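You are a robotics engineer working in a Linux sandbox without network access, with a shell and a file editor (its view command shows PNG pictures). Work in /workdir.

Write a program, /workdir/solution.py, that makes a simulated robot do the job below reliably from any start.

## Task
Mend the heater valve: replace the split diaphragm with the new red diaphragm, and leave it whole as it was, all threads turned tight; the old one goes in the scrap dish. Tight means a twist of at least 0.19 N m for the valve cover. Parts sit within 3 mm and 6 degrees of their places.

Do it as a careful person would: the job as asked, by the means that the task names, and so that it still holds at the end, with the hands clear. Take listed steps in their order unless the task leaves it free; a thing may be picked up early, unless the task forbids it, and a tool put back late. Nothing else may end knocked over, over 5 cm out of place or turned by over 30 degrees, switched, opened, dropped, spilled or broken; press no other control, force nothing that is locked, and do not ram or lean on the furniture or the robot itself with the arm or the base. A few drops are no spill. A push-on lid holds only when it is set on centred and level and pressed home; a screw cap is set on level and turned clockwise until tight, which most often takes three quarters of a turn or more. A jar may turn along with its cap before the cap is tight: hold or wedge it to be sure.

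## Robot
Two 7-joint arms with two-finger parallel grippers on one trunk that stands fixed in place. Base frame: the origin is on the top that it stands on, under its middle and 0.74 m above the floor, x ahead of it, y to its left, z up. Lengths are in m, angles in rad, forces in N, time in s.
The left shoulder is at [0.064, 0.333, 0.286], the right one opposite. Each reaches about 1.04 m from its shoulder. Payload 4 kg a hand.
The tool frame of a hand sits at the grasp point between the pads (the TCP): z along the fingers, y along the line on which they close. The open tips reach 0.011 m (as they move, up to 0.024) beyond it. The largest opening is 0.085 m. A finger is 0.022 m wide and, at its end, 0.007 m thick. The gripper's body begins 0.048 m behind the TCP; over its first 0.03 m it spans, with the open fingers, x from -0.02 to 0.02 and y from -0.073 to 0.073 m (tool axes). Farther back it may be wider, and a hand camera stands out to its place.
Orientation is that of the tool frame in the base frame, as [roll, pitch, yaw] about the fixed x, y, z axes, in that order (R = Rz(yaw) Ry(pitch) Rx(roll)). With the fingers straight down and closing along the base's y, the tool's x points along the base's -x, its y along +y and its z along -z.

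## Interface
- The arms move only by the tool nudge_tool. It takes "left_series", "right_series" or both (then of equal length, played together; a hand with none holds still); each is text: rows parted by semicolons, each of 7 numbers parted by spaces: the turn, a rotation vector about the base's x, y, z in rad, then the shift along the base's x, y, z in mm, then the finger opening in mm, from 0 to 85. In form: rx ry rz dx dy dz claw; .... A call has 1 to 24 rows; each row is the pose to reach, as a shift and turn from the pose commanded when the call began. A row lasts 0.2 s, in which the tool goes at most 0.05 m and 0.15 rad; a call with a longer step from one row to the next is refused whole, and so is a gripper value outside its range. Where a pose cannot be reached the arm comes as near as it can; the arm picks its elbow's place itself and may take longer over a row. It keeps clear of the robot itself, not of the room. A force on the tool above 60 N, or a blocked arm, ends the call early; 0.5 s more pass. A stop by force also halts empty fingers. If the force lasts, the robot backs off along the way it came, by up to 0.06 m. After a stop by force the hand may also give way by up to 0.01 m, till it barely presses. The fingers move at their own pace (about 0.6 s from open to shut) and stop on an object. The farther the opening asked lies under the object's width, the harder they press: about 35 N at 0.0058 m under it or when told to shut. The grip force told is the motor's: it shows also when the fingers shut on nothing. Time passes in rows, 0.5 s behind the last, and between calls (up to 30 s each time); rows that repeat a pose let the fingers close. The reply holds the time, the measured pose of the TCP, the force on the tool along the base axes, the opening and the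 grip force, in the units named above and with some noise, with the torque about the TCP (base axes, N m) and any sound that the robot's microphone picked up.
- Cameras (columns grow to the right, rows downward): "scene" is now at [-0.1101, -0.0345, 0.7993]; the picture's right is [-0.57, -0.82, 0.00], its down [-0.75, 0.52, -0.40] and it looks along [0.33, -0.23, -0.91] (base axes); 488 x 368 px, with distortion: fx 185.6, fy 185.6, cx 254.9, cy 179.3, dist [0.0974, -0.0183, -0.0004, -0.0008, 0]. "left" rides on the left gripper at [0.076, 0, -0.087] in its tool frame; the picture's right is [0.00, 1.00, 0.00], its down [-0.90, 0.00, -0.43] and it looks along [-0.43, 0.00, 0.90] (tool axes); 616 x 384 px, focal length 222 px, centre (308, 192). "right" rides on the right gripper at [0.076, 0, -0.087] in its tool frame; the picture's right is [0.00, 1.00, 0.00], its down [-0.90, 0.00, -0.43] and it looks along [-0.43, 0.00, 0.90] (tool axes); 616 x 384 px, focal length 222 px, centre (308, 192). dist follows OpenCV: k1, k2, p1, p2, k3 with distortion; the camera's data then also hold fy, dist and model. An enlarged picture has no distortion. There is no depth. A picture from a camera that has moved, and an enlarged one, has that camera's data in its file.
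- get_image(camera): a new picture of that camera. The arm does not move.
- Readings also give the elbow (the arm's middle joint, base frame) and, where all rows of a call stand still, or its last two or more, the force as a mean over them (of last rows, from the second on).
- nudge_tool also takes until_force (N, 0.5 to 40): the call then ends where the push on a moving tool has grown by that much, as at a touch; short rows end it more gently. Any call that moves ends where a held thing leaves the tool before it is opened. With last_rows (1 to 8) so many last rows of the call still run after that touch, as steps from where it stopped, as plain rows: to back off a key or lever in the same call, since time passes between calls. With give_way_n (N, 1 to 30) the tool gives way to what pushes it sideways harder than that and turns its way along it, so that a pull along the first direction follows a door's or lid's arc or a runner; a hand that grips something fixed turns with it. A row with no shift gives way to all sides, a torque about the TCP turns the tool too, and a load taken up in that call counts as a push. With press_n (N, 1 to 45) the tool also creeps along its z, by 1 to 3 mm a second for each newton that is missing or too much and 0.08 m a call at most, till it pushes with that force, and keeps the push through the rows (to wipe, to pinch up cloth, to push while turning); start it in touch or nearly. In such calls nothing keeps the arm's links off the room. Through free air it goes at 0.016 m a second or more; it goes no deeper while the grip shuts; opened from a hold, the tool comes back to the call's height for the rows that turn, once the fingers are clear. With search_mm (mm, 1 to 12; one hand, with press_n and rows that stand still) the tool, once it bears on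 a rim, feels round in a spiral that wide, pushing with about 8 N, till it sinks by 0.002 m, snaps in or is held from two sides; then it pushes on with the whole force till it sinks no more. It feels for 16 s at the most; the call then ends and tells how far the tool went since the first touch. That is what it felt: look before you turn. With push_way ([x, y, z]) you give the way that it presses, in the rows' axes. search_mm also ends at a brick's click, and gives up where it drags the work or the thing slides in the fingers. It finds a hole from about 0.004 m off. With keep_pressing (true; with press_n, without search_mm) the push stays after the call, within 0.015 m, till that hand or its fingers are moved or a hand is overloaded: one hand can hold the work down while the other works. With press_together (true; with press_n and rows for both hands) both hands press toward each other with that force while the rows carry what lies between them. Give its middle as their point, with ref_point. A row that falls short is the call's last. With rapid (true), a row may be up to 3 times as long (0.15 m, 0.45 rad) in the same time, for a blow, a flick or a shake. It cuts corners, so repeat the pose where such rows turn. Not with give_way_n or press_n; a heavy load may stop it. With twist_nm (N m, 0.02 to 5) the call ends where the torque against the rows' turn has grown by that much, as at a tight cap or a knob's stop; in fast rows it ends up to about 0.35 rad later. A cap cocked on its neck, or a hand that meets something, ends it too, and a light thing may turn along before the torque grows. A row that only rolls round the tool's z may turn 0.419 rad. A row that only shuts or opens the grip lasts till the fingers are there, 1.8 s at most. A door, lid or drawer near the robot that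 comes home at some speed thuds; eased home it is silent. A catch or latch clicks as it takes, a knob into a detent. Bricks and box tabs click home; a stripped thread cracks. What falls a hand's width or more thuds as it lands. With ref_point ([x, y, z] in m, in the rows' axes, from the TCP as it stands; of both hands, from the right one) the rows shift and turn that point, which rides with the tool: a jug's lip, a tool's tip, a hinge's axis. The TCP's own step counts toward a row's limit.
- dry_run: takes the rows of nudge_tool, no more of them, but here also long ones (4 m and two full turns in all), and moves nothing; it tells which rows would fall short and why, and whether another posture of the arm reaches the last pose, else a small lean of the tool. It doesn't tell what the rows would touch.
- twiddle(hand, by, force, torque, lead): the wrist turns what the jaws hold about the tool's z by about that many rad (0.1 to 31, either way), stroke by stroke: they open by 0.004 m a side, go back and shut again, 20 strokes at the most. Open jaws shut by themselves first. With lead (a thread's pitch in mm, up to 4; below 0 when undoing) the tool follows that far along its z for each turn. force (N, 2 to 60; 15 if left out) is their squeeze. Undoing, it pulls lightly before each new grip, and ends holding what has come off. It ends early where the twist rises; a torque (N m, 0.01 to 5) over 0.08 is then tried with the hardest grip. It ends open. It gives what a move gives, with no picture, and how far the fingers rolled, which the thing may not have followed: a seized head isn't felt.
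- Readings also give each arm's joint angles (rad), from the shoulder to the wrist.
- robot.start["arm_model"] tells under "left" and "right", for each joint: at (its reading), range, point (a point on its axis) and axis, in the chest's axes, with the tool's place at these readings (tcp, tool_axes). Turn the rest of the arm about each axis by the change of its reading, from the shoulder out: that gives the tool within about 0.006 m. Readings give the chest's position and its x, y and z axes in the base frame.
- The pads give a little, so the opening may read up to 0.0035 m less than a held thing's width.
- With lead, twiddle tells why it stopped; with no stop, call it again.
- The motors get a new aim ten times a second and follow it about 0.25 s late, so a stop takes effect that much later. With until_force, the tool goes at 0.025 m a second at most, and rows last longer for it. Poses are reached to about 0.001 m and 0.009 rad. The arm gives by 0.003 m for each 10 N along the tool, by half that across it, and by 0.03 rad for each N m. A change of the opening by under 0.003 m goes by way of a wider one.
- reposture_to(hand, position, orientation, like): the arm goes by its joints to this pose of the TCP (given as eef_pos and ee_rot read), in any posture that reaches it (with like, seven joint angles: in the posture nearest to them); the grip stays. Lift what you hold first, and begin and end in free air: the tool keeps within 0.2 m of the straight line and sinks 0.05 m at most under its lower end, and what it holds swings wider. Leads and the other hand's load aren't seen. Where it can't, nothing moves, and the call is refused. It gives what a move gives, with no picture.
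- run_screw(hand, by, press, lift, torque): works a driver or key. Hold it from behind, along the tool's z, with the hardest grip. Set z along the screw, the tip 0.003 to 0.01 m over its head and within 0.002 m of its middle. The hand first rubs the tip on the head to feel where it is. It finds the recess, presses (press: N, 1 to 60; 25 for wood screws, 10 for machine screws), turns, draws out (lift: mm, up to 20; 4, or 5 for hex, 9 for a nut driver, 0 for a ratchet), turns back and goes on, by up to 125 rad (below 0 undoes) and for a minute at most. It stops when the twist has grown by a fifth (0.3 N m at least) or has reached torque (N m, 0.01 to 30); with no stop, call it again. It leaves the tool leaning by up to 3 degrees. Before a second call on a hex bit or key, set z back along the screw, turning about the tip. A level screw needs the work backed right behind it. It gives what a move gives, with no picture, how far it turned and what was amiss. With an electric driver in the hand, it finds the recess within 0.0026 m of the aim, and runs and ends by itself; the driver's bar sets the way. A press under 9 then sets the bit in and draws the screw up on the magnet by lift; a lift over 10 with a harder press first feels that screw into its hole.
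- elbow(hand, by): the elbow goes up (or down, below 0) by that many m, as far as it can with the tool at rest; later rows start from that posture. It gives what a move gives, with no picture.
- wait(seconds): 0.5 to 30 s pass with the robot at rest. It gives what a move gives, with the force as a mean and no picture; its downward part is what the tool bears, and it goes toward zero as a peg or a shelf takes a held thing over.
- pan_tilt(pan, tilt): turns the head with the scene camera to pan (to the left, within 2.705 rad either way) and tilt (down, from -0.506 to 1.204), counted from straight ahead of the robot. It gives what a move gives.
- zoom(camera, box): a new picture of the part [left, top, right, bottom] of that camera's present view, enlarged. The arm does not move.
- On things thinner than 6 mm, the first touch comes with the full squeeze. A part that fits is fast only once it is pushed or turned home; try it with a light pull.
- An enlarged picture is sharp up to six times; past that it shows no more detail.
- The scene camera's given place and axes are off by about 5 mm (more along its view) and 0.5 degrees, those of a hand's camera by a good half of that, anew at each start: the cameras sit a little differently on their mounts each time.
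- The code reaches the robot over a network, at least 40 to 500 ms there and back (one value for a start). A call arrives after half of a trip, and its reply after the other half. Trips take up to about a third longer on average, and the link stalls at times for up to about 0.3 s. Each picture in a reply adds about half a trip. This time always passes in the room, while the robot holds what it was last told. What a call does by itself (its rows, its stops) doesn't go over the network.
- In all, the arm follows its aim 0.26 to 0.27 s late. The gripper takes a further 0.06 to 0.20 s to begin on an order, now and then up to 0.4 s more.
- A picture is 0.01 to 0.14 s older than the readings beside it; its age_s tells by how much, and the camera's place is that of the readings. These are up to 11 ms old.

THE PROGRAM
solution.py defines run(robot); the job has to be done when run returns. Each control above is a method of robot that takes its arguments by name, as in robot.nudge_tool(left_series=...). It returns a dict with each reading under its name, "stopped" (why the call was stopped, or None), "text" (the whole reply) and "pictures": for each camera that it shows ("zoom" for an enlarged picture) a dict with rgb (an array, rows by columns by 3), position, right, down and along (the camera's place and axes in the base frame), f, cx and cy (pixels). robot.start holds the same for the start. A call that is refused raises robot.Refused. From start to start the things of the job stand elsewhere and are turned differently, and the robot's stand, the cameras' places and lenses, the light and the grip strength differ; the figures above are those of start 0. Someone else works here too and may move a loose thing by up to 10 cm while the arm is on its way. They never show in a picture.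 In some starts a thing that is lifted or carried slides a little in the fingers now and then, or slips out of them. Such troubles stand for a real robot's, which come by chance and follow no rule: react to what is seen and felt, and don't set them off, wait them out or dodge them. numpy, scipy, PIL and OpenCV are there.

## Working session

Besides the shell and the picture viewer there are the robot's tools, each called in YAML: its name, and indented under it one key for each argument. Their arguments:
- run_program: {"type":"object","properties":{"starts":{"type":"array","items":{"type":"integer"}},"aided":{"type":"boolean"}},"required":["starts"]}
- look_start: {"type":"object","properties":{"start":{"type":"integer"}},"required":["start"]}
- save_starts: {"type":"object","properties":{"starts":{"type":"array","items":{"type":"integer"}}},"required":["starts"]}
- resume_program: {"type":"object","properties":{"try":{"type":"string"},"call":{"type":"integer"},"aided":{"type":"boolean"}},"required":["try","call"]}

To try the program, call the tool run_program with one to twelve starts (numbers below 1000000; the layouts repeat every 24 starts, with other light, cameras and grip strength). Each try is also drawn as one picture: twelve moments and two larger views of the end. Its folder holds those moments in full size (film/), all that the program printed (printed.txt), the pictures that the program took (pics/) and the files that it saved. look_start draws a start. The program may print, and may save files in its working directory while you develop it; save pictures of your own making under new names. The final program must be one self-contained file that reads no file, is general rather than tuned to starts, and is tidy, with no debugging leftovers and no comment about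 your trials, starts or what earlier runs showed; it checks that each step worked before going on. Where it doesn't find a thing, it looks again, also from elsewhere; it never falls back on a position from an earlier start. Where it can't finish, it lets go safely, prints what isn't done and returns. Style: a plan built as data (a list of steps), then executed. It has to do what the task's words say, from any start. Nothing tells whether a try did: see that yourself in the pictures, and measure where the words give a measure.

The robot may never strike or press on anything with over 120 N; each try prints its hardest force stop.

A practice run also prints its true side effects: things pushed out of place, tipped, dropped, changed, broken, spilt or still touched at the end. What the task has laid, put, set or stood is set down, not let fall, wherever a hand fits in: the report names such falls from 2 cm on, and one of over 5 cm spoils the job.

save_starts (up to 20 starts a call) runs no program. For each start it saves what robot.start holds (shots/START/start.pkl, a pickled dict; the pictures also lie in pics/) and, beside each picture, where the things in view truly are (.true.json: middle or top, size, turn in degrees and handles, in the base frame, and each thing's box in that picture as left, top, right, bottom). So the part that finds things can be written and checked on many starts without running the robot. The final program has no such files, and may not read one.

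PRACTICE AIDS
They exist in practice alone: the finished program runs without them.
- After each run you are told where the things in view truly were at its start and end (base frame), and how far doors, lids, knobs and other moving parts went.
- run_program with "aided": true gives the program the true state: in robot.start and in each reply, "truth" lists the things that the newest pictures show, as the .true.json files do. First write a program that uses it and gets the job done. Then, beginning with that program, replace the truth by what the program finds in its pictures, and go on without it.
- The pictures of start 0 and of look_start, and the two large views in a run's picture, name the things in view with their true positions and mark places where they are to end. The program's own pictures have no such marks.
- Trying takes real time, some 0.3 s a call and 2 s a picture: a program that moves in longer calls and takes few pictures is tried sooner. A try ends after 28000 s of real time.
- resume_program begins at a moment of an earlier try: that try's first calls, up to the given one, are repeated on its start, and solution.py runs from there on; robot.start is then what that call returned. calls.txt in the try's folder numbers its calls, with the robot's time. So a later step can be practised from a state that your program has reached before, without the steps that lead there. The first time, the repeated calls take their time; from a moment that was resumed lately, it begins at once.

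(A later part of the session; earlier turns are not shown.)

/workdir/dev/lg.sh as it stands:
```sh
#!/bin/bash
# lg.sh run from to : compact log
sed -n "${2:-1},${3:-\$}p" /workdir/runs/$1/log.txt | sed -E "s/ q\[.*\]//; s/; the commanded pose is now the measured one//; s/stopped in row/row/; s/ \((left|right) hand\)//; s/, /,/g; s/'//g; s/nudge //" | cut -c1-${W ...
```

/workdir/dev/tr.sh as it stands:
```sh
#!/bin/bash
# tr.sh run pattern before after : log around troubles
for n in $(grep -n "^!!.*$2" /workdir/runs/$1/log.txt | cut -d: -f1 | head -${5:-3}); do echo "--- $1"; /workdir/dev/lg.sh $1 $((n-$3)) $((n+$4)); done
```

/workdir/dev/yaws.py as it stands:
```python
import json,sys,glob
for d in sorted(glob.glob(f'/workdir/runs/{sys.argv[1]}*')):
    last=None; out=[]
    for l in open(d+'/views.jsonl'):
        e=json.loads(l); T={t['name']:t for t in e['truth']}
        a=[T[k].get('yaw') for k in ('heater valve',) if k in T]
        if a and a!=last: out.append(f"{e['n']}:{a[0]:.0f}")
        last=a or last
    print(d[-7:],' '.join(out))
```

run_program:
  starts: [72,73,74,75,76,77,78,79,80,81,82,83]
  aided: true

```text
start 72: the program ran to its end; ended at 604 s after 275 calls; force stops 0; side effects: none; picture: runs/032_start72/film.png
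truly, at the start (base frame, m): heater valve middle [0.231, -0.298, 0.028], turned 57.0 degrees; red diaphragm middle [0.108, -0.552, 0.017], turned 81.0 degrees; push pin middle [0.231, -0.298, 0.081], turned 57.0 degrees; valve cover middle [0.231, -0.298, 0.072], turned 57.0 degrees; scrap top [0.125, -0.09, 0.004], turned 90.0 degrees; repair mat middle [0.11, -0.534, 0.004], turned 103.0 degrees
truly, at the end (base frame, m): heater valve middle [0.231, -0.303, 0.028], turned 61.0 degrees; push pin middle [0.231, -0.303, 0.081], turned 62.0 degrees; valve cover middle [0.231, -0.303, 0.072], turned -168.0 degrees; split diaphragm middle [0.141, -0.093, 0.013], turned 38.0 degrees; scrap top [0.125, -0.09, 0.004], turned 90.0 degrees; scrap dish middle [0.125, -0.09, 0.01], turned 90.0 degrees; heater valve leaflet middle [-0.117, -0.359, 0.133], turned 91.0 degrees
unscrew the cover: the valve cover slipped out of the fingers
unscrew the cover: the valve cover does not come away
The valve is mended.

start 73: the program ran to its end; ended at 529 s after 249 calls; force stops 0; side effects: none; picture: runs/032_start73/film.png
truly, at the start (base frame, m): heater valve middle [0.354, -0.272, 0.028], turned -43.0 degrees; red diaphragm middle [0.159, -0.088, 0.017], turned -103.0 degrees; push pin middle [0.354, -0.272, 0.081], turned -43.0 degrees; valve cover middle [0.354, -0.272, 0.072], turned -43.0 degrees; scrap top [0.412, -0.454, 0.004], turned -37.0 degrees; scrap dish middle [0.412, -0.454, 0.01], turned -37.0 degrees; heater valve leaflet middle [0.487, -0.122, 0.133], turned -47.0 degrees
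truly, at the end (base frame, m): heater valve middle [0.354, -0.272, 0.028], turned -43.0 degrees; red diaphragm middle [0.353, -0.272, 0.059], turned -155.0 degrees; push pin middle [0.353, -0.272, 0.081], turned -50.0 degrees; valve cover middle [0.354, -0.272, 0.072], turned 7.0 degrees; split diaphragm middle [0.41, -0.453, 0.013], turned -58.0 degrees; scrap top [0.412, -0.454, 0.004], turned -37.0 degrees; scrap dish middle [0.412, -0.454, 0.01], turned -37.0 degrees; heater valve leaflet middle [0.487, -0.122, 0.133], turned -47.0 degrees
The valve is mended.

start 74: the program ran to its end; ended at 571 s after 255 calls; force stops 0; side effects: none; picture: runs/032_start74/film.png
truly, at the start (base frame, m): heater valve middle [0.263, -0.206, 0.028], turned -38.0 degrees; red diaphragm middle [0.077, -0.153, 0.017], turned -125.0 degrees; valve cover middle [0.263, -0.206, 0.072], turned -38.0 degrees; scrap top [0.462, -0.15, 0.004], turned -3.0 degrees; heater valve leaflet middle [0.338, 0.103, 0.133], turned -7.0 degrees; scrap dish middle [0.462, -0.15, 0.01], turned -3.0 degrees
truly, at the end (base frame, m): heater valve middle [0.264, -0.208, 0.028], turned -37.0 degrees; red diaphragm middle [0.264, -0.208, 0.059], turned 179.0 degrees; valve cover middle [0.264, -0.208, 0.072], turned -15.0 degrees; split diaphragm middle [0.46, -0.15, 0.013], turned -45.0 degrees; scrap top [0.462, -0.15, 0.004], turned -3.0 degrees; scrap dish middle [0.462, -0.15, 0.01], turned -3.0 degrees; heater valve leaflet middle [0.338, 0.103, 0.133], turned -7.0 degrees
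The valve is mended.

start 75: the program ran to its end; ended at 517 s after 243 calls; force stops 0; side effects: none; picture: runs/032_start75/film.png
truly, at the start (base frame, m): heater valve middle [0.459, -0.014, 0.028], turned 96.0 degrees; red diaphragm middle [0.45, -0.198, 0.017], turned -121.0 degrees; push pin middle [0.459, -0.014, 0.081], turned 96.0 degrees; valve cover middle [0.459, -0.014, 0.072], turned 96.0 degrees; scrap top [0.438, 0.169, 0.004], turned 85.0 degrees; scrap dish middle [0.438, 0.169, 0.01], turned 85.0 degrees; repair mat middle [0.404, -0.237, 0.004], turned 87.0 degrees; heater valve leaflet middle [0.179, -0.01, 0.133], turned 92.0 degrees
truly, at the end (base frame, m): heater valve middle [0.46, -0.016, 0.028], turned 97.0 degrees; red diaphragm middle [0.46, -0.016, 0.059], turned -99.0 degrees; push pin middle [0.46, -0.016, 0.081], turned 89.0 degrees; valve cover middle [0.46, -0.016, 0.072], turned 150.0 degrees; split diaphragm middle [0.437, 0.169, 0.013], turned 112.0 degrees; scrap top [0.438, 0.169, 0.004], turned 85.0 degrees; scrap dish middle [0.438, 0.169, 0.01], turned 85.0 degrees; heater valve leaflet middle [0.179, -0.01, 0.133], turned 92.0 degrees
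The valve is mended.

start 76: the program ran to its end; ended at 644 s after 280 calls; force stops 0; side effects: none; picture: runs/032_start76/film.png
truly, at the start (base frame, m): heater valve middle [0.183, 0.26, 0.028], turned -172.0 degrees; red diaphragm middle [0.277, 0.514, 0.017], turned -70.0 degrees; valve cover middle [0.183, 0.26, 0.072], turned -172.0 degrees; scrap top [0.066, 0.116, 0.004], turned -135.0 degrees; heater valve leaflet middle [0.323, 0.081, 0.133], turned -133.0 degrees; repair mat middle [0.3, 0.501, 0.004], turned -104.0 degrees
truly, at the end (base frame, m): heater valve middle [0.184, 0.259, 0.028], turned -172.0 degrees; push pin middle [0.183, 0.259, 0.081], turned 157.0 degrees; valve cover middle [0.184, 0.259, 0.072], turned -122.0 degrees; split diaphragm middle [0.062, 0.114, 0.013], turned 180.0 degrees; scrap top [0.066, 0.116, 0.004], turned -135.0 degrees; scrap dish middle [0.066, 0.116, 0.01], turned -135.0 degrees; heater valve leaflet middle [0.323, 0.081, 0.133], turned -133.0 degrees
fit the push pin: the push pin is not between the fingers
The valve is mended.

start 77: the program ran to its end; ended at 523 s after 242 calls; force stops 0; side effects: none; picture: runs/032_start77/film.png
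truly, at the start (base frame, m): heater valve middle [0.298, 0.168, 0.028], turned 154.0 degrees; red diaphragm middle [0.467, 0.214, 0.017], turned -131.0 degrees; push pin middle [0.298, 0.168, 0.081], turned 154.0 degrees; valve cover middle [0.298, 0.168, 0.072], turned 154.0 degrees; scrap top [0.13, 0.159, 0.004], turned 170.0 degrees; heater valve leaflet middle [0.364, -0.104, 0.133], turned 161.0 degrees; repair mat middle [0.548, 0.234, 0.004], turned 177.0 degrees; scrap dish middle [0.13, 0.159, 0.01], turned 170.0 degrees
truly, at the end (base frame, m): heater valve middle [0.298, 0.168, 0.028], turned 152.0 degrees; push pin middle [0.298, 0.169, 0.081], turned 152.0 degrees; valve cover middle [0.298, 0.168, 0.072], turned -167.0 degrees; split diaphragm middle [0.147, 0.157, 0.013], turned 115.0 degrees; scrap top [0.13, 0.159, 0.004], turned 170.0 degrees; scrap dish middle [0.13, 0.159, 0.01], turned 170.0 degrees; heater valve leaflet middle [0.364, -0.104, 0.133], turned 161.0 degrees; repair mat middle [0.548, 0.234, 0.004], turned 177.0 degrees
The valve is mended.

start 78: the program ran to its end; ended at 594 s after 260 calls; force stops 0; side effects: none; picture: runs/032_start78/film.png
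truly, at the start (base frame, m): heater valve middle [0.268, 0.286, 0.028], turned -134.0 degrees; red diaphragm middle [0.192, 0.424, 0.017], turned -80.0 degrees; push pin middle [0.268, 0.286, 0.081], turned -134.0 degrees; valve cover middle [0.268, 0.286, 0.072], turned -134.0 degrees; scrap top [0.203, 0.078, 0.004], turned -84.0 degrees; scrap dish middle [0.203, 0.078, 0.01], turned -84.0 degrees; heater valve leaflet middle [0.455, 0.28, 0.133], turned -90.0 degrees; repair mat middle [0.202, 0.511, 0.004], turned -82.0 degrees
truly, at the end (base frame, m): heater valve middle [0.267, 0.289, 0.028], turned -138.0 degrees; valve cover middle [0.267, 0.289, 0.072], turned -94.0 degrees; split diaphragm middle [0.202, 0.078, 0.013], turned 172.0 degrees; scrap top [0.203, 0.078, 0.004], turned -84.0 degrees; scrap dish middle [0.203, 0.078, 0.01], turned -84.0 degrees; heater valve leaflet middle [0.455, 0.28, 0.133], turned -90.0 degrees
The valve is mended.

start 79: the program ran to its end; ended at 574 s after 261 calls; force stops 0; side effects: none; picture: runs/032_start79/film.png
truly, at the start (base frame, m): heater valve middle [0.338, -0.289, 0.028], turned -31.0 degrees; red diaphragm middle [0.251, -0.198, 0.015], turned 76.0 degrees; push pin middle [0.338, -0.289, 0.081], turned -31.0 degrees; valve cover middle [0.338, -0.289, 0.072], turned -31.0 degrees; scrap top [0.408, -0.471, 0.004], turned -42.0 degrees; heater valve leaflet middle [0.423, -0.078, 0.133], turned -51.0 degrees; scrap dish middle [0.408, -0.471, 0.01], turned -42.0 degrees
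truly, at the end (base frame, m): heater valve middle [0.339, -0.285, 0.028], turned -27.0 degrees; red diaphragm middle [0.339, -0.285, 0.059], turned 56.0 degrees; valve cover middle [0.339, -0.285, 0.072], turned 23.0 degrees; split diaphragm middle [0.41, -0.47, 0.013], turned -65.0 degrees; scrap top [0.409, -0.471, 0.004], turned -42.0 degrees; scrap dish middle [0.409, -0.471, 0.01], turned -42.0 degrees; heater valve leaflet middle [0.423, -0.078, 0.133], turned -51.0 degrees
The valve is mended.

start 80: the program ran to its end; ended at 520 s after 264 calls; force stops 0; side effects: none; picture: runs/032_start80/film.png
truly, at the start (base frame, m): heater valve middle [0.279, 0.282, 0.028], turned -90.0 degrees; red diaphragm middle [0.165, 0.333, 0.009], turned 32.0 degrees; push pin middle [0.279, 0.282, 0.081], turned -90.0 degrees; valve cover middle [0.279, 0.282, 0.072], turned -90.0 degrees; scrap top [0.125, 0.087, 0.004], turned -87.0 degrees; heater valve leaflet middle [0.446, 0.207, 0.133], turned -91.0 degrees; repair mat middle [0.188, 0.507, 0.004], turned -99.0 degrees; scrap dish middle [0.125, 0.087, 0.01], turned -87.0 degrees
truly, at the end (base frame, m): heater valve middle [0.279, 0.283, 0.028], turned -90.0 degrees; valve cover middle [0.279, 0.283, 0.072], turned -53.0 degrees; split diaphragm middle [0.125, 0.091, 0.013], turned 173.0 degrees; scrap top [0.125, 0.086, 0.004], turned -87.0 degrees; scrap dish middle [0.125, 0.086, 0.01], turned -87.0 degrees; heater valve leaflet middle [0.446, 0.207, 0.133], turned -91.0 degrees
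The valve is mended.

start 81: the program ran to its end; ended at 532 s after 253 calls; force stops 0; side effects: none; picture: runs/032_start81/film.png
truly, at the start (base frame, m): heater valve middle [0.326, -0.252, 0.028], turned 5.0 degrees; red diaphragm middle [0.153, -0.219, 0.017], turned -8.0 degrees; push pin middle [0.326, -0.252, 0.081], turned 5.0 degrees; valve cover middle [0.326, -0.252, 0.072], turned 5.0 degrees; scrap top [0.414, -0.449, 0.004], turned -45.0 degrees; heater valve leaflet middle [0.479, -0.132, 0.133], turned -46.0 degrees; scrap dish middle [0.414, -0.449, 0.01], turned -45.0 degrees
truly, at the end (base frame, m): heater valve middle [0.326, -0.253, 0.028], turned 5.0 degrees; red diaphragm middle [0.326, -0.253, 0.059], turned -25.0 degrees; valve cover middle [0.326, -0.253, 0.072], turned 54.0 degrees; split diaphragm middle [0.412, -0.45, 0.013], turned -48.0 degrees; scrap top [0.414, -0.449, 0.004], turned -45.0 degrees; scrap dish middle [0.414, -0.449, 0.01], turned -45.0 degrees; heater valve leaflet middle [0.479, -0.132, 0.133], turned -46.0 degrees
The valve is mended.

start 82: the program ran to its end; ended at 536 s after 256 calls; force stops 0; side effects: none; picture: runs/032_start82/film.png
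truly, at the start (base frame, m): heater valve middle [0.286, 0.266, 0.028], turned -173.0 degrees; red diaphragm middle [0.247, 0.064, 0.009], turned -65.0 degrees; push pin middle [0.286, 0.266, 0.081], turned -173.0 degrees; valve cover middle [0.286, 0.266, 0.072], turned -173.0 degrees; scrap top [0.131, 0.139, 0.004], turned 171.0 degrees; heater valve leaflet middle [0.323, -0.098, 0.133], turned 177.0 degrees; repair mat middle [0.575, 0.171, 0.004], turned 151.0 degrees; scrap dish middle [0.131, 0.139, 0.01], turned 171.0 degrees
truly, at the end (base frame, m): heater valve middle [0.286, 0.266, 0.028], turned -173.0 degrees; push pin middle [0.285, 0.266, 0.081], turned -173.0 degrees; valve cover middle [0.286, 0.266, 0.072], turned -122.0 degrees; split diaphragm middle [0.13, 0.142, 0.013], turned 127.0 degrees; scrap top [0.13, 0.139, 0.004], turned 171.0 degrees; scrap dish middle [0.13, 0.139, 0.01], turned 171.0 degrees; heater valve leaflet middle [0.323, -0.098, 0.133], turned 177.0 degrees
The valve is mended.

start 83: the program ran to its end; ended at 576 s after 285 calls; force stops 0; side effects: none; picture: runs/032_start83/film.png
truly, at the start (base frame, m): heater valve middle [0.229, 0.304, 0.028], turned -88.0 degrees; red diaphragm middle [0.235, 0.481, 0.017], turned 39.0 degrees; push pin middle [0.229, 0.304, 0.081], turned -88.0 degrees; valve cover middle [0.229, 0.304, 0.072], turned -88.0 degrees; scrap top [0.13, 0.079, 0.004], turned -96.0 degrees; heater valve leaflet middle [0.43, 0.277, 0.133], turned -84.0 degrees; repair mat middle [0.175, 0.49, 0.004], turned -90.0 degrees; scrap dish middle [0.13, 0.079, 0.01], turned -96.0 degrees
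truly, at the end (base frame, m): heater valve middle [0.232, 0.301, 0.028], turned -84.0 degrees; valve cover middle [0.232, 0.301, 0.072], turned -75.0 degrees; split diaphragm middle [0.126, 0.082, 0.013], turned -113.0 degrees; scrap top [0.13, 0.079, 0.004], turned -96.0 degrees; scrap dish middle [0.13, 0.079, 0.01], turned -96.0 degrees; heater valve leaflet middle [0.43, 0.277, 0.133], turned -84.0 degrees
fit the push pin: the push pin slipped out of the fingers
The valve is mended.
```

View /workdir/runs/032_start83/film.png

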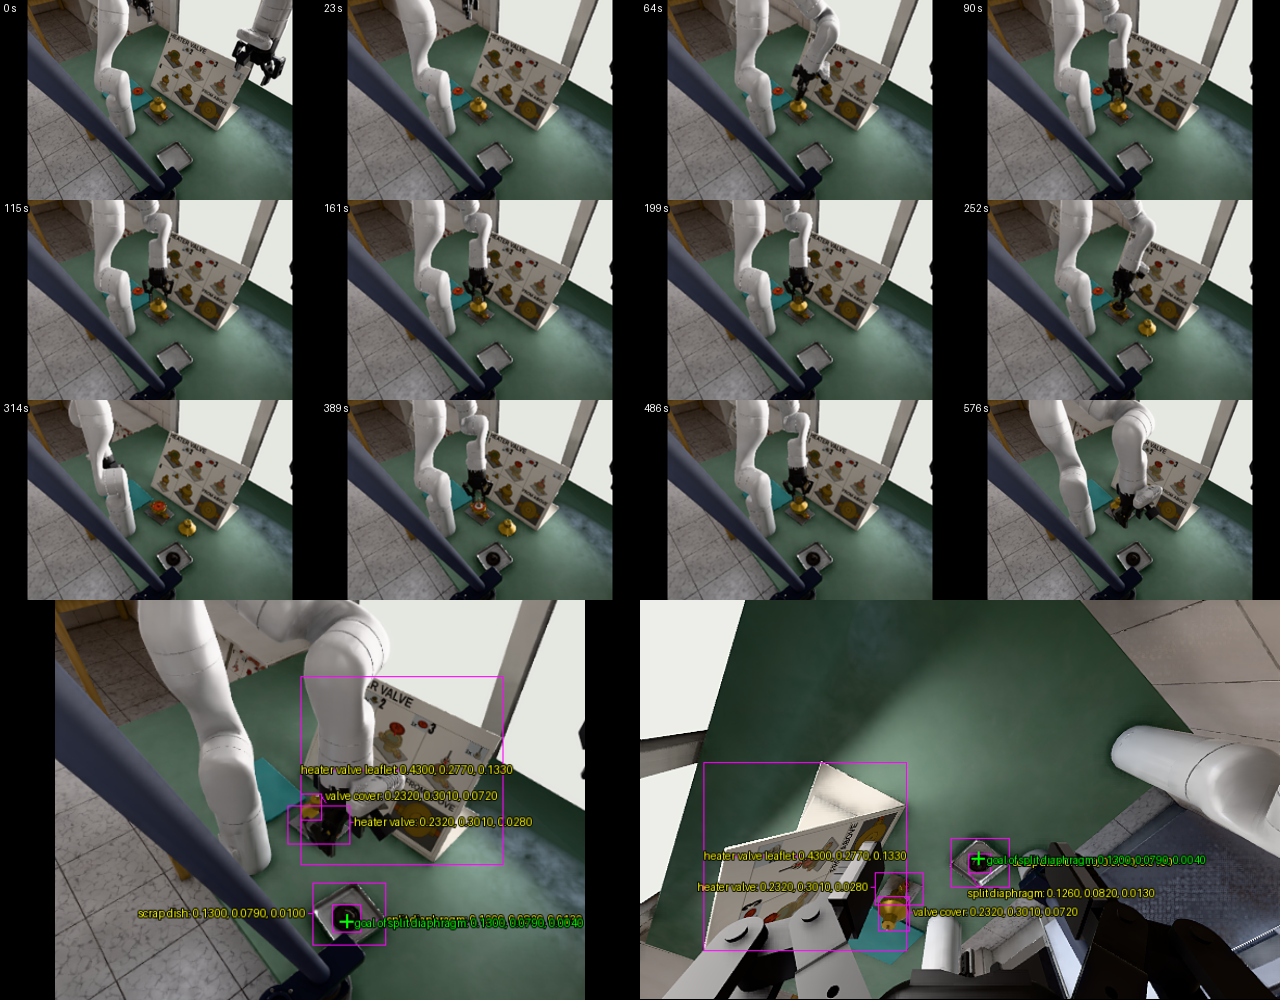

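run_program:
  starts: [84,85,86,87,88,89,90,91,92,93,94,95]
  aided: true

```text
start 84: the program ran to its end; ended at 613 s after 279 calls; force stops 0; side effects: none; picture: runs/033_start84/film.png
truly, at the start (base frame, m): heater valve middle [0.326, 0.203, 0.028], turned 151.0 degrees; red diaphragm middle [0.509, 0.202, 0.017], turned 7.0 degrees; push pin middle [0.326, 0.203, 0.081], turned 151.0 degrees; valve cover middle [0.326, 0.203, 0.072], turned 151.0 degrees; scrap top [0.13, 0.176, 0.004], turned -164.0 degrees; heater valve leaflet middle [0.357, -0.107, 0.133], turned -169.0 degrees; repair mat middle [0.54, 0.175, 0.004], turned 180.0 degrees; scrap dish middle [0.13, 0.176, 0.01], turned -164.0 degrees
truly, at the end (base frame, m): heater valve middle [0.326, 0.203, 0.028], turned 152.0 degrees; valve cover middle [0.326, 0.203, 0.072], turned -164.0 degrees; split diaphragm middle [0.13, 0.179, 0.013], turned 106.0 degrees; scrap top [0.131, 0.176, 0.004], turned -164.0 degrees; scrap dish middle [0.131, 0.176, 0.01], turned -164.0 degrees; heater valve leaflet middle [0.357, -0.107, 0.133], turned -169.0 degrees; repair mat middle [0.54, 0.175, 0.004], turned -180.0 degrees
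fit the push pin: the push pin is not between the fingers
fit the push pin: there is no clear way
The valve is mended.

start 85: the program ran to its end; ended at 573 s after 248 calls; force stops 0; side effects: none; picture: runs/033_start85/film.png
truly, at the start (base frame, m): heater valve middle [0.355, 0.179, 0.028], turned 172.0 degrees; red diaphragm middle [0.249, 0.075, 0.009], turned 108.0 degrees; push pin middle [0.355, 0.179, 0.081], turned 172.0 degrees; valve cover middle [0.355, 0.179, 0.072], turned 172.0 degrees; scrap top [0.135, 0.167, 0.004], turned -178.0 degrees; heater valve leaflet middle [0.304, -0.107, 0.133], turned -170.0 degrees; repair mat middle [0.585, 0.137, 0.004], turned -178.0 degrees; scrap dish middle [0.135, 0.167, 0.01], turned -178.0 degrees
truly, at the end (base frame, m): heater valve middle [0.352, 0.178, 0.028], turned 171.0 degrees; push pin middle [0.353, 0.178, 0.081], turned 162.0 degrees; valve cover middle [0.352, 0.178, 0.072], turned -135.0 degrees; split diaphragm middle [0.131, 0.167, 0.013], turned 88.0 degrees; scrap top [0.135, 0.167, 0.004], turned -178.0 degrees; scrap dish middle [0.135, 0.167, 0.01], turned -178.0 degrees; heater valve leaflet middle [0.304, -0.107, 0.133], turned -170.0 degrees; repair mat middle [0.585, 0.137, 0.004], turned -178.0 degrees
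The valve is mended.

start 86: the program ran to its end; ended at 521 s after 259 calls; force stops 0; side effects: none; picture: runs/033_start86/film.png
truly, at the start (base frame, m): heater valve middle [0.346, -0.283, 0.028], turned -53.0 degrees; red diaphragm middle [0.252, -0.151, 0.015], turned -122.0 degrees; push pin middle [0.346, -0.283, 0.081], turned -53.0 degrees; valve cover middle [0.346, -0.283, 0.072], turned -53.0 degrees; scrap top [0.398, -0.475, 0.004], turned -71.0 degrees; heater valve leaflet middle [0.435, -0.095, 0.133], turned -45.0 degrees; scrap dish middle [0.398, -0.475, 0.01], turned -71.0 degrees
truly, at the end (base frame, m): heater valve middle [0.345, -0.283, 0.028], turned -53.0 degrees; red diaphragm middle [0.346, -0.283, 0.059], turned -152.0 degrees; valve cover middle [0.345, -0.283, 0.072], turned -13.0 degrees; split diaphragm middle [0.398, -0.478, 0.013], turned -104.0 degrees; scrap top [0.398, -0.475, 0.004], turned -71.0 degrees; scrap dish middle [0.398, -0.475, 0.01], turned -71.0 degrees; heater valve leaflet middle [0.435, -0.095, 0.133], turned -45.0 degrees
The valve is mended.

start 87: the program ran to its end; ended at 585 s after 268 calls; force stops 0; side effects: none; picture: runs/033_start87/film.png
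truly, at the start (base frame, m): heater valve middle [0.351, -0.23, 0.028], turned -37.0 degrees; red diaphragm middle [0.152, -0.059, 0.017], turned -37.0 degrees; push pin middle [0.351, -0.23, 0.081], turned -37.0 degrees; valve cover middle [0.351, -0.23, 0.072], turned -37.0 degrees; scrap top [0.402, -0.466, 0.004], turned -23.0 degrees; heater valve leaflet middle [0.487, -0.129, 0.133], turned -46.0 degrees; scrap dish middle [0.402, -0.466, 0.01], turned -23.0 degrees
truly, at the end (base frame, m): heater valve middle [0.352, -0.23, 0.028], turned -36.0 degrees; red diaphragm middle [0.351, -0.23, 0.059], turned -88.0 degrees; push pin middle [0.351, -0.23, 0.081], turned -49.0 degrees; valve cover middle [0.352, -0.23, 0.072], turned 5.0 degrees; split diaphragm middle [0.402, -0.463, 0.013], turned -66.0 degrees; scrap top [0.402, -0.466, 0.004], turned -23.0 degrees; scrap dish middle [0.402, -0.466, 0.01], turned -23.0 degrees; heater valve leaflet middle [0.487, -0.129, 0.133], turned -46.0 degrees
The valve is mended.

start 88: the program ran to its end; ended at 516 s after 250 calls; force stops 0; side effects: none; picture: runs/033_start88/film.png
truly, at the start (base frame, m): heater valve middle [0.352, -0.248, 0.028], turned -44.0 degrees; red diaphragm middle [0.138, -0.185, 0.017], turned 133.0 degrees; push pin middle [0.352, -0.248, 0.081], turned -44.0 degrees; valve cover middle [0.352, -0.248, 0.072], turned -44.0 degrees; scrap top [0.422, -0.458, 0.004], turned -44.0 degrees; heater valve leaflet middle [0.507, -0.15, 0.133], turned -44.0 degrees; scrap dish middle [0.422, -0.458, 0.01], turned -44.0 degrees
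truly, at the end (base frame, m): heater valve middle [0.352, -0.249, 0.028], turned -44.0 degrees; red diaphragm middle [0.352, -0.249, 0.059], turned 83.0 degrees; valve cover middle [0.352, -0.249, 0.072], turned 8.0 degrees; split diaphragm middle [0.421, -0.457, 0.013], turned -80.0 degrees; scrap top [0.422, -0.458, 0.004], turned -44.0 degrees; scrap dish middle [0.422, -0.458, 0.01], turned -44.0 degrees; heater valve leaflet middle [0.507, -0.15, 0.133], turned -44.0 degrees
The valve is mended.

start 89: the program ran to its end; ended at 610 s after 252 calls; force stops 0; side effects: none; picture: runs/033_start89/film.png
truly, at the start (base frame, m): heater valve middle [0.314, 0.179, 0.028], turned 156.0 degrees; red diaphragm middle [0.491, 0.057, 0.014], turned -39.0 degrees; push pin middle [0.314, 0.179, 0.081], turned 156.0 degrees; valve cover middle [0.314, 0.179, 0.072], turned 156.0 degrees; scrap top [0.128, 0.139, 0.004], turned 157.0 degrees; heater valve leaflet middle [0.334, -0.104, 0.133], turned 177.0 degrees; repair mat middle [0.58, 0.139, 0.004], turned 160.0 degrees; scrap dish middle [0.128, 0.139, 0.01], turned 157.0 degrees
truly, at the end (base frame, m): heater valve middle [0.314, 0.18, 0.028], turned 157.0 degrees; push pin middle [0.314, 0.181, 0.081], turned 172.0 degrees; valve cover middle [0.314, 0.18, 0.072], turned -142.0 degrees; split diaphragm middle [0.126, 0.142, 0.013], turned 111.0 degrees; scrap top [0.128, 0.139, 0.004], turned 157.0 degrees; scrap dish middle [0.128, 0.139, 0.01], turned 157.0 degrees; heater valve leaflet middle [0.334, -0.104, 0.133], turned 177.0 degrees
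The valve is mended.

start 90: the program ran to its end; ended at 640 s after 277 calls; force stops 0; side effects: none; picture: runs/033_start90/film.png
truly, at the start (base frame, m): heater valve middle [0.176, 0.233, 0.028], turned -91.0 degrees; red diaphragm middle [0.286, 0.293, 0.009], turned -8.0 degrees; valve cover middle [0.176, 0.233, 0.072], turned -91.0 degrees; scrap top [0.149, 0.082, 0.004], turned -85.0 degrees; heater valve leaflet middle [0.449, 0.325, 0.133], turned -95.0 degrees; scrap dish middle [0.149, 0.082, 0.01], turned -85.0 degrees; repair mat middle [0.169, 0.535, 0.004], turned -129.0 degrees
truly, at the end (base frame, m): heater valve middle [0.175, 0.235, 0.028], turned -106.0 degrees; valve cover middle [0.175, 0.235, 0.072], turned -52.0 degrees; split diaphragm middle [0.149, 0.074, 0.013], turned -136.0 degrees; scrap top [0.149, 0.082, 0.004], turned -85.0 degrees; scrap dish middle [0.149, 0.082, 0.01], turned -85.0 degrees; heater valve leaflet middle [0.449, 0.325, 0.133], turned -95.0 degrees
put the cover aside: the arm did not get there (None)
screw the cover tight: the cover does not get tight
The valve is mended.

start 91: the program ran to its end; ended at 551 s after 247 calls; force stops 0; side effects: none; picture: runs/033_start91/film.png
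truly, at the start (base frame, m): heater valve middle [0.247, -0.363, 0.028], turned -105.0 degrees; red diaphragm middle [0.401, -0.276, 0.009], turned 150.0 degrees; push pin middle [0.247, -0.363, 0.081], turned -105.0 degrees; valve cover middle [0.247, -0.363, 0.072], turned -105.0 degrees; scrap top [0.384, -0.491, 0.004], turned -68.0 degrees; heater valve leaflet middle [0.452, -0.087, 0.133], turned -47.0 degrees; scrap dish middle [0.384, -0.491, 0.01], turned -68.0 degrees
truly, at the end (base frame, m): heater valve middle [0.247, -0.36, 0.028], turned -107.0 degrees; push pin middle [0.247, -0.36, 0.081], turned -109.0 degrees; valve cover middle [0.247, -0.36, 0.072], turned -76.0 degrees; split diaphragm middle [0.382, -0.489, 0.013], turned -127.0 degrees; scrap top [0.384, -0.491, 0.004], turned -68.0 degrees; scrap dish middle [0.384, -0.491, 0.01], turned -68.0 degrees; heater valve leaflet middle [0.452, -0.087, 0.133], turned -47.0 degrees
The valve is mended.

start 92: the program ran to its end; ended at 540 s after 263 calls; force stops 0; side effects: none; picture: runs/033_start92/film.png
truly, at the start (base frame, m): heater valve middle [0.315, 0.245, 0.028], turned 137.0 degrees; red diaphragm middle [0.267, 0.119, 0.009], turned 108.0 degrees; push pin middle [0.315, 0.245, 0.081], turned 137.0 degrees; valve cover middle [0.315, 0.245, 0.072], turned 137.0 degrees; scrap top [0.134, 0.156, 0.004], turned -178.0 degrees; heater valve leaflet middle [0.366, -0.109, 0.133], turned 178.0 degrees; scrap dish middle [0.134, 0.156, 0.01], turned -178.0 degrees; repair mat middle [0.558, 0.254, 0.004], turned 178.0 degrees
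truly, at the end (base frame, m): heater valve middle [0.315, 0.245, 0.028], turned 137.0 degrees; push pin middle [0.315, 0.244, 0.081], turned 144.0 degrees; valve cover middle [0.315, 0.245, 0.072], turned 179.0 degrees; split diaphragm middle [0.131, 0.154, 0.013], turned 47.0 degrees; scrap top [0.134, 0.156, 0.004], turned -178.0 degrees; scrap dish middle [0.134, 0.156, 0.01], turned -178.0 degrees; heater valve leaflet middle [0.366, -0.109, 0.133], turned 178.0 degrees
fit the red diaphragm: the red diaphragm is not between the fingers
The valve is mended.

start 93: the program ran to its end; ended at 522 s after 262 calls; force stops 0; side effects: none; picture: runs/033_start93/film.png
truly, at the start (base frame, m): heater valve middle [0.281, -0.367, 0.028], turned -62.0 degrees; red diaphragm middle [0.161, -0.16, 0.017], turned 56.0 degrees; valve cover middle [0.281, -0.367, 0.072], turned -62.0 degrees; scrap top [0.411, -0.456, 0.004], turned -52.0 degrees; heater valve leaflet middle [0.478, -0.12, 0.133], turned -34.0 degrees; scrap dish middle [0.411, -0.456, 0.01], turned -52.0 degrees
truly, at the end (base frame, m): heater valve middle [0.281, -0.368, 0.028], turned -63.0 degrees; red diaphragm middle [0.28, -0.368, 0.059], turned 8.0 degrees; valve cover middle [0.281, -0.368, 0.072], turned -15.0 degrees; split diaphragm middle [0.41, -0.454, 0.013], turned -77.0 degrees; scrap top [0.411, -0.456, 0.004], turned -52.0 degrees; scrap dish middle [0.411, -0.456, 0.01], turned -52.0 degrees; heater valve leaflet middle [0.478, -0.12, 0.133], turned -34.0 degrees
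fit the red diaphragm: the red diaphragm slipped out of the fingers
The valve is mended.

start 94: the program ran to its end; ended at 591 s after 258 calls; force stops 0; side effects: none; picture: runs/033_start94/film.png
truly, at the start (base frame, m): heater valve middle [0.231, 0.26, 0.028], turned -105.0 degrees; red diaphragm middle [0.279, 0.431, 0.014], turned -82.0 degrees; push pin middle [0.231, 0.26, 0.081], turned -105.0 degrees; valve cover middle [0.231, 0.26, 0.072], turned -105.0 degrees; scrap top [0.149, 0.077, 0.004], turned -87.0 degrees; heater valve leaflet middle [0.452, 0.23, 0.133], turned -93.0 degrees; scrap dish middle [0.149, 0.077, 0.01], turned -87.0 degrees; repair mat middle [0.175, 0.49, 0.004], turned -90.0 degrees
truly, at the end (base frame, m): heater valve middle [0.232, 0.257, 0.028], turned -98.0 degrees; valve cover middle [0.232, 0.257, 0.072], turned -59.0 degrees; split diaphragm middle [0.148, 0.078, 0.013], turned -150.0 degrees; scrap top [0.149, 0.077, 0.004], turned -87.0 degrees; scrap dish middle [0.149, 0.077, 0.01], turned -87.0 degrees; heater valve leaflet middle [0.452, 0.23, 0.133], turned -93.0 degrees
The valve is mended.

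start 95: the program ran to its end; ended at 505 s after 260 calls; force stops 0; side effects: none; picture: runs/033_start95/film.png
truly, at the start (base frame, m): heater valve middle [0.319, 0.227, 0.028], turned -169.0 degrees; red diaphragm middle [0.413, 0.109, 0.009], turned 146.0 degrees; push pin middle [0.319, 0.227, 0.081], turned -169.0 degrees; valve cover middle [0.319, 0.227, 0.072], turned -169.0 degrees; scrap top [0.138, 0.199, 0.004], turned 173.0 degrees; heater valve leaflet middle [0.346, -0.095, 0.133], turned 176.0 degrees; repair mat middle [0.556, 0.212, 0.004], turned -161.0 degrees
truly, at the end (base frame, m): heater valve middle [0.318, 0.228, 0.028], turned -169.0 degrees; push pin middle [0.318, 0.228, 0.081], turned -169.0 degrees; valve cover middle [0.318, 0.228, 0.072], turned -128.0 degrees; split diaphragm middle [0.143, 0.194, 0.013], turned 138.0 degrees; scrap top [0.138, 0.2, 0.004], turned 173.0 degrees; scrap dish middle [0.138, 0.2, 0.01], turned 173.0 degrees; heater valve leaflet middle [0.346, -0.095, 0.133], turned 176.0 degrees
The valve is mended.
```

```bash
cd /workdir && W=230 dev/tr.sh 033_start90 "did not get there" 5 8; n=$(grep -n "does not get tight" runs/033_start90/log.txt | head -1 | cut -d: -f1); W=170 dev/lg.sh 033_start90 $((n-50)) $((n+45)) | sed 's/the torque gr.*//; s/{press_n.*\]}//'; python dev/yaws.py 033_start90
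```

```text
--- 033_start90
  78 get_image left
    free_place valve cover -> [0.17  0.49  0.008] 1.0s
  79 l x24  t223.8 p[263.2,426.3,88.3] y61 l20.0 F[-0.6,0.5,-1.9] M[0.0,-0.01,0.0] foot[261.8,423.3,28.0] w0.0305 g21.1 
  80 l x8  t225.4 p[244.8,450.1,88.6] y68 l20.3 F[-0.1,-0.1,-2.5] M[-0.04,0.01,0.0] foot[243.3,446.8,28.3] w0.0305 g20.6 
  81 l x4  t226.5 p[246.3,450.9,88.9] y68 l19.6 F[-1.1,-0.4,-2.6] M[0.0,0.0,0.0] foot[245.4,448.2,28.6] w0.0305 g20.9 
!! Trouble(the arm did not get there (None)) [put_aside,set_down,carry_to,travel]
  82 l x1  t227.6 p[246.1,450.9,88.7] y68 l19.6 F[0.2,0.1,-2.0] M[0.02,-0.01,0.01] foot[245.2,448.2,28.4] w0.0305 g20.5 
== put the cover aside
  83 get_image left
    free_place valve cover -> [0.33 0.01 0.  ] 1.4s
  84 l x24  t235.4 p[305.4,189.9,173.1] y10 l19.8 F[-1.0,0.9,-2.0] M[-0.03,-0.01,0.0] foot[302.4,189.6,112.8] w0.0305 g20.9 
  85 l x23  t240.8 p[332.5,9.9,89.1] y-7 l20.1 F[-0.1,-0.2,-1.8] M[0.02,-0.02,-0.02] foot[329.1,10.2,28.8] w0.0305 g20.9 
  86 zoom left
    fit valve cover hand q0.92 at[327.8,11.3,29.0] tilt0.5 err[-0.2,0.3,0.0] T0 inhand[16.1,-0.8,58.1] a19.6
  223 l x2  t530.3 p[179.3,233.8,107.8] y8 l19.8 F[0.0,-3.9,0.1] M[0.04,-0.03,0.03]  w0.0306 g20.7 
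  224 l x24 {twist_nm: 0.12,press_n: 6,push_way: [0,0,-1]} t536.0 p[176.4,229.9,107.5] y-82 l19.7 F[-2.4,-2.5,3.1] M[-0.09,-0.09,0.01]  w0.0306 g20.8 
  225 l x2  t538.0 p[176.4,229.9,107.5] y-82 l19.7 F[-0.4,0.0,-0.1] M[-0.02,0.02,0.05]  w0.0534 g0.1 
  226 l x14  t541.6 p[179.7,234.3,106.0] y8 l19.7 F[-0.4,0.1,0.2] M[0.02,-0.03,-0.01]  w0.0534 g0.0 
  227 l x2  t543.2 p[179.8,234.1,106.0] y8 l19.7 F[0.4,-0.5,-0.6] M[-0.03,-0.04,0.03]  w0.0305 g20.4 
  228 l x24 {twist_nm: 0.12,press_n: 6,push_way: [0,0,-1]} t548.9 p[176.3,229.1,105.1] y-82 l19.8 F[-2.1,-2.2,7.3] M[-0.06,-0.05,0.01]  w0.0305 g20.9 
  229 l x2  t550.7 p[176.3,229.1,105.1] y-82 l19.8 F[0.0,0.9,0.0] M[-0.01,-0.01,0.0]  w0.053 g0.0 
  230 l x14  t554.6 p[179.1,234.3,106.8] y8 l20.0 F[-0.5,-0.1,-0.2] M[0.04,-0.01,0.03]  w0.053 g0.1 
  231 l x2  t556.2 p[179.5,233.9,106.8] y8 l20.0 F[1.5,-2.6,-1.1] M[-0.03,0.01,-0.02]  w0.0305 g20.8 
  232 l x24 {twist_nm: 0.12,press_n: 6,push_way: [0,0,-1]} t561.2 p[177.5,230.4,106.3] y-65 l19.9 F[-1.0,0.9,1.3] M[-0.04,0.06,-0.18]  w0.0305 g21.0 STOP row 21: the torq
  233 l x4  t562.8 p[177.6,229.9,104.2] y-66 l20.1 F[-1.2,0.7,14.0] M[0.1,0.02,0.07]  w0.0305 g21.0 
    twist 0.066
  234 l x4  t564.4 p[177.5,230.0,103.3] y-67 l20.2 F[-1.4,0.8,13.4] M[0.05,-0.01,0.14]  w0.0305 g20.8 
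    twist 0.135
  235 l x4  t566.1 p[177.4,229.9,102.8] y-68 l20.2 F[-1.3,0.6,13.5] M[0.13,-0.02,0.18]  w0.0305 g20.5 
    twist 0.175
  236 l x4  t567.7 p[177.3,229.9,102.4] y-70 l20.1 F[-1.6,0.9,14.8] M[0.11,-0.09,0.21]  w0.0305 g20.7 
    twist 0.204
  237 l x4  t569.3 p[176.6,230.1,102.3] y-71 l19.9 F[-0.9,0.5,18.6] M[0.1,-0.08,0.13]  w0.0305 g20.8 
    twist 0.127
  238 l x4  t570.9 p[176.2,230.2,102.3] y-73 l20.1 F[-3.4,1.1,18.5] M[0.09,-0.03,0.11]  w0.0305 g20.5 
    twist 0.096
  239 l x4  t572.5 p[176.5,230.5,102.2] y-74 l20.1 F[-3.3,1.1,18.8] M[0.05,-0.08,0.14]  w0.0305 g20.7 
    twist 0.128
  240 l x4  t574.2 p[176.3,231.2,102.3] y-76 l19.9 F[-4.3,3.5,19.8] M[0.11,-0.1,0.1]  w0.0305 g20.5 
    twist 0.087
  241 l x4  t575.8 p[177.1,230.4,102.2] y-77 l20.1 F[-3.0,1.0,22.1] M[0.07,-0.2,0.23]  w0.0305 g21.0 
    twist 0.22
  242 l x4  t577.4 p[177.0,230.8,102.3] y-78 l19.7 F[-2.7,1.3,19.3] M[0.1,-0.11,0.13]  w0.0305 g21.2 
    twist 0.122
  243 l x4  t579.1 p[176.8,230.9,102.2] y-80 l20.0 F[-2.6,1.0,19.6] M[0.14,-0.21,0.25]  w0.0305 g20.7 
    twist 0.242
  244 l x4  t580.8 p[176.4,230.9,102.2] y-81 l20.3 F[-0.5,3.6,19.2] M[0.07,-0.2,0.24]  w0.0305 g21.0 
    twist 0.239
  245 l x4  t582.4 p[176.1,230.6,102.2] y-83 l19.8 F[-2.6,1.5,19.9] M[0.12,-0.13,0.12]  w0.0305 g20.7 
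    twist 0.111
  246 l x4  t584.0 p[175.9,230.9,102.4] y-84 l20.1 F[-2.4,4.0,20.5] M[0.1,-0.24,0.2]  w0.0305 g20.9 
    twist 0.191
  247 l x4  t585.6 p[175.4,230.4,102.4] y-86 l19.8 F[-4.0,1.1,19.8] M[0.05,-0.11,0.26]  w0.0305 g20.5 
    twist 0.244
  248 l x4  t587.3 p[176.1,230.7,102.4] y-87 l19.9 F[-2.1,2.0,19.7] M[0.01,-0.2,0.22]  w0.0305 g20.9 
    twist 0.212
  249 l x4  t588.9 p[176.2,230.7,102.4] y-88 l20.1 F[-1.7,0.9,19.4] M[0.08,-0.13,0.1]  w0.0305 g20.7 
    twist 0.094
  250 l x4  t590.5 p[176.3,230.9,102.4] y-90 l19.9 F[-0.8,3.9,16.8] M[0.1,-0.13,0.19]  w0.0305 g21.1 
    twist 0.188
  251 l x4  t592.2 p[176.4,230.6,102.4] y-91 l20.1 F[0.4,2.4,20.2] M[0.04,-0.04,0.29]  w0.0305 g21.1 
    twist 0.292
  252 l x4  t593.9 p[175.1,230.8,102.2] y-93 l20.0 F[-2.7,3.7,20.7] M[0.1,-0.14,0.25]  w0.0305 g20.1 
    twist 0.237
!! Trouble(the cover does not get tight) [screw_on_cover,tighten]
  253 l x2  t595.8 p[175.0,230.8,102.2] y-93 l20.0 F[0.6,-0.1,0.3] M[-0.02,-0.03,0.0]  w0.0533 g0.0 
  254 l x8  t598.2 p[175.8,229.7,172.4] y-93 l19.9 F[0.0,-0.2,0.7] M[0.0,0.01,0.05]  w0.0533 g0.2 
  255 l x6  t600.3 p[175.5,229.5,382.4] y-93 l19.8 F[-0.3,0.7,0.1] M[-0.01,0.02,-0.02]  w0.0533 g0.2 
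  256 repos l x1 {hand: left,position: [0.3755657033500418,0.4813878689631155,0.38],orientation: [3.141592653589793,0.0,0.44730446311959127],like: [np.float64(-0.44730446
== screw the cover tight
  257 l x23  t610.2 p[179.1,234.1,159.1] y8 l20.1 F[-0.3,-0.3,0.7] M[-0.01,-0.01,0.01]  w0.0533 g0.0 
  258 zoom left
    fit valve  q0.86 at[175.4,235.7,0.2] tilt0.0 err[0.4,0.7,0.2] T0 
  259 l x3  t612.3 p[180.0,235.6,153.9] y-2 l29.8 F[0.6,-0.2,0.2] M[0.01,-0.02,0.02]  w0.0533 g0.2 
  260 l x10 {until_force: 8} t615.2 p[180.3,235.5,106.6] y-2 l29.8 F[0.1,0.8,-1.0] M[-0.02,-0.01,-0.02]  w0.0533 g0.0 
  261 zoom left
    fit valve  q0.92 at[176.2,235.2,0.2] tilt0.0 err[1.2,0.2,0.2] T0 
  262 l x1  t616.8 p[181.6,235.0,106.8] y-2 l29.7 F[-0.7,1.2,-0.4] M[0.02,0.0,-0.01]  w0.0533 g0.1 
  263 l x2  t618.5 p[181.6,234.6,106.8] y-2 l29.7 F[-0.7,-2.8,0.5] M[0.05,0.01,0.04]  w0.0304 g20.7 
  264 l x24 {twist_nm: 0.12,press_n: 6,push_way: [0,0,-1]} t619.8 p[181.5,234.5,106.7] y-3 l29.9 F[-0.3,-0.8,0.2] M[-0.02,0.02,-0.24]  w0.0304 g20.9 STOP row 3: the torqu
  265 l x4  t621.4 p[181.4,234.9,104.4] y-3 l30.1 F[0.5,-0.6,13.4] M[0.07,0.05,0.16]  w0.0304 g20.6 
    twist 0.157
  266 l x4  t623.0 p[181.6,234.1,102.5] y-5 l29.9 F[-0.6,-1.2,11.0] M[0.06,0.07,0.27]  w0.0304 g21.1 
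    twist 0.263
  267 l x4  t624.7 p[181.6,234.1,102.2] y-6 l30.1 F[0.0,-0.2,17.0] M[-0.03,0.09,0.3]  w0.0307 g20.4 
    twist 0.299
  268 l x4  t626.3 p[181.7,233.9,102.2] y-8 l30.2 F[-0.8,0.7,17.6] M[0.1,0.07,0.3]  w0.0307 g20.6 
    twist 0.303
  269 l x2  t628.4 p[181.6,233.8,102.2] y-8 l30.2 F[-0.2,1.0,-0.5] M[-0.01,0.0,0.0]  w0.0532 g0.1 
  270 l x5  t630.3 p[180.8,234.3,145.0] y-8 l29.6 F[0.5,0.6,0.3] M[-0.04,0.01,0.0]  w0.0532 g0.0 
  271 l x1  t631.4 p[180.7,234.4,144.8] y-8 l29.8 F[0.2,0.2,-0.6] M[-0.01,-0.02,0.0]  w0.0532 g0.1 
  272 l x1  t632.4 p[181.6,234.4,144.9] y-8 l29.8 F[0.9,0.4,0.4] M[-0.02,0.0,-0.01]  w0.0532 g0.1 
  273 zoom left
    fit valve  q0.87 at[175.6,235.8,0.2] tilt0.0 err[0.6,0.8,0.2] T0 
== see that the split diaphragm is still in the dish
  274 l x8  t635.5 p[136.5,94.9,109.9] y-45 l0.1 F[1.1,0.8,0.0] M[-0.02,0.02,0.02]  w0.0532 g0.0 
  275 get_image left
    spot scrap dish -> [146.0,82.0,0.0] 0.4s
  276 zoom left
    fit split diaphragm  q1.00 at[149.4,74.1,4.5] tilt0.9 err[0.4,0.1,0.5] T0 
== take the hand clear
  277 l x6  t639.4 p[136.0,96.0,250.4] y-45 l-0.2 F[-0.2,-0.4,-0.9] M[0.0,0.03,0.0]  w0.0532 g0.1 
cpu 34.208081531 calls 277
start90 4:-91 258:-105 273:-106
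```

```bash
cd /workdir && W=200 dev/tr.sh 033_start84 "no clear way" 32 14
```

```text
--- 033_start84
    fit valve  q0.95 at[325.7,202.1,0.0] tilt0.0 err[0.7,0.1,0.0] T0 
  145 l x5  t329.7 p[327.7,203.1,102.1] y30 l-0.4 F[0.5,0.4,0.2] M[-0.03,0.02,0.03] foot[327.9,203.2,71.4] w0.0138 g27.3 
  146 l x1  t330.7 p[325.1,202.1,103.8] y30 l0.1 F[0.6,0.3,-0.7] M[-0.02,0.01,-0.02] foot[325.1,202.0,73.1] w0.0138 g26.3 
  147 zoom left
    fit red diaphragm hand q1.00 at[324.6,201.1,73.5] tilt0.7 err[0.6,0.1,0.5] T0 inhand[-0.9,0.6,30.3] a-0.6
  148 l x4 {until_force: 4} t332.9 p[325.1,201.9,90.5] y30 l-0.5 F[-0.4,0.1,0.9] M[0.01,0.01,0.0] foot[324.9,200.9,60.2] w0.0138 g27.3 
  149 l x1  t333.9 p[326.6,202.1,90.7] y30 l-0.5 F[0.3,0.5,-0.9] M[-0.02,0.02,-0.02] foot[326.4,201.1,60.4] w0.0138 g26.3 
  150 l x1  t335.0 p[325.7,202.6,90.3] y30 l-0.5 F[0.6,-0.3,0.2] M[0.04,-0.02,0.0] foot[325.5,201.6,60.0] w0.0138 g27.2 
  151 l x19 {until_force: 3} t337.5 p[325.7,202.6,84.3] y30 l-0.5 F[0.8,0.5,0.5] M[0.03,-0.03,0.01] foot[325.5,201.6,54.0] w0.0138 g27.2 STOP row 9: the force on the tool changed by as much as was ask
    lower 0.042 -> 0.054031292491255684 0.0s
  152 l x13 {until_force: 5} t339.7 p[326.0,202.9,80.4] y30 l-0.5 F[-0.4,-0.2,-0.1] M[0.03,-0.02,0.0] foot[325.8,201.9,50.1] w0.0138 g26.8 STOP row 7: the force on the tool changed by as much as was a
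    lower 0.042 -> 0.05013129249125568 0.0s
  153 l x2  t341.1 p[326.0,202.9,80.3] y30 l-0.5 F[0.4,0.0,0.1] M[0.03,0.0,-0.03]  w0.0357 g0.0 
  154 l x5  t342.9 p[324.6,202.8,121.4] y30 l-0.4 F[-0.3,0.5,0.7] M[0.01,0.02,-0.02]  w0.0357 g0.1 
  155 zoom left
    fit red diaphragm  q0.97 at[326.9,203.1,52.8] tilt0.8 err[1.9,1.1,2.8] T0 
== fit the push pin
  156 l x7  t345.9 p[248.9,70.4,108.6] y-0 l0.0 F[-1.0,0.4,0.4] M[-0.01,0.0,-0.03]  w0.0357 g0.1 
  157 zoom left
    fit push pin  q1.00 at[249.1,70.8,-0.2] tilt0.5 err[0.1,-0.2,-0.2] T0 
  158 l x1  t348.1 p[248.2,71.6,108.8] y-0 l0.3 F[1.0,0.0,0.6] M[0.05,0.02,-0.01]  w0.0274 g0.1 
  159 l x13 {until_force: 8} t351.6 p[248.0,70.5,45.9] y-0 l0.4 F[0.1,0.8,-0.5] M[0.01,-0.01,0.0]  w0.0274 g0.1 
  160 zoom left
    fit push pin  q0.00 at[249.1,70.8,-0.2] tilt0.5 err[76.1,40.8,-0.2] T0 
!! Trouble(the push pin is not between the fingers) [fit_in,pick_up,close_on]
  161 l x2  t353.7 p[247.9,70.4,46.2] y-0 l0.3 F[-0.3,0.4,-0.2] M[0.02,0.01,0.03]  w0.0527 g0.1 
  162 l x13  t357.1 p[249.3,71.1,169.4] y-0 l0.3 F[-0.4,0.0,0.1] M[0.03,0.03,-0.02]  w0.0527 g0.0 
== fit the push pin
  163 l x10  t360.1 p[307.9,176.7,180.0] y61 l28.8 F[0.3,-0.8,0.2] M[0.02,-0.01,0.05]  w0.0851 g0.0 
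  164 get_image left
  165 l x13  t364.4 p[359.1,18.0,179.3] y-25 l28.8 F[-1.0,-0.1,0.2] M[-0.01,0.01,0.02]  w0.0851 g0.0 
  166 get_image left
!! Trouble(there is no clear way) [fit_in,pick_up,find_again,survey,circle,travel]
  167 l x2  t366.6 p[359.1,18.4,179.3] y-25 l28.8 F[-0.6,0.2,0.3] M[0.01,0.01,0.04]  w0.0851 g0.1 
  168 l x1  t367.6 p[359.1,18.4,179.4] y-25 l28.8 F[0.6,-0.6,-0.5] M[0.01,0.01,0.02]  w0.0851 g0.0 
== fit the push pin
  169 l x13  t371.4 p[249.1,70.8,107.6] y-37 l-0.1 F[0.9,0.4,-0.3] M[0.0,0.02,0.01]  w0.0851 g0.0 
  170 l x1  t372.4 p[248.9,70.7,109.8] y-37 l-0.2 F[0.3,0.0,0.4] M[0.03,0.01,0.02]  w0.0851 g0.0 
  171 zoom left
    fit push pin  q0.00 at[249.1,70.8,-0.2] tilt0.5 err[76.1,40.8,-0.2] T0 
    spot push pin -> None 0.1s
  172 get_image left
    spot push pin -> [174.0,30.0,4.0] 0.2s
  173 l x4  t375.6 p[172.6,29.7,113.7] y-52 l-0.2 F[-0.7,0.2,-0.9] M[-0.04,-0.01,0.0]  w0.0851 g0.0 
  174 zoom left
    fit push pin  q1.00 at[173.4,29.7,-0.3] tilt1.6 err[0.4,-0.3,-0.3] T0 
  175 l x1  t377.8 p[171.8,28.1,110.7] y-53 l0.5 F[0.2,0.6,-0.6] M[0.01,0.01,-0.02]  w0.0283 g0.0 
```

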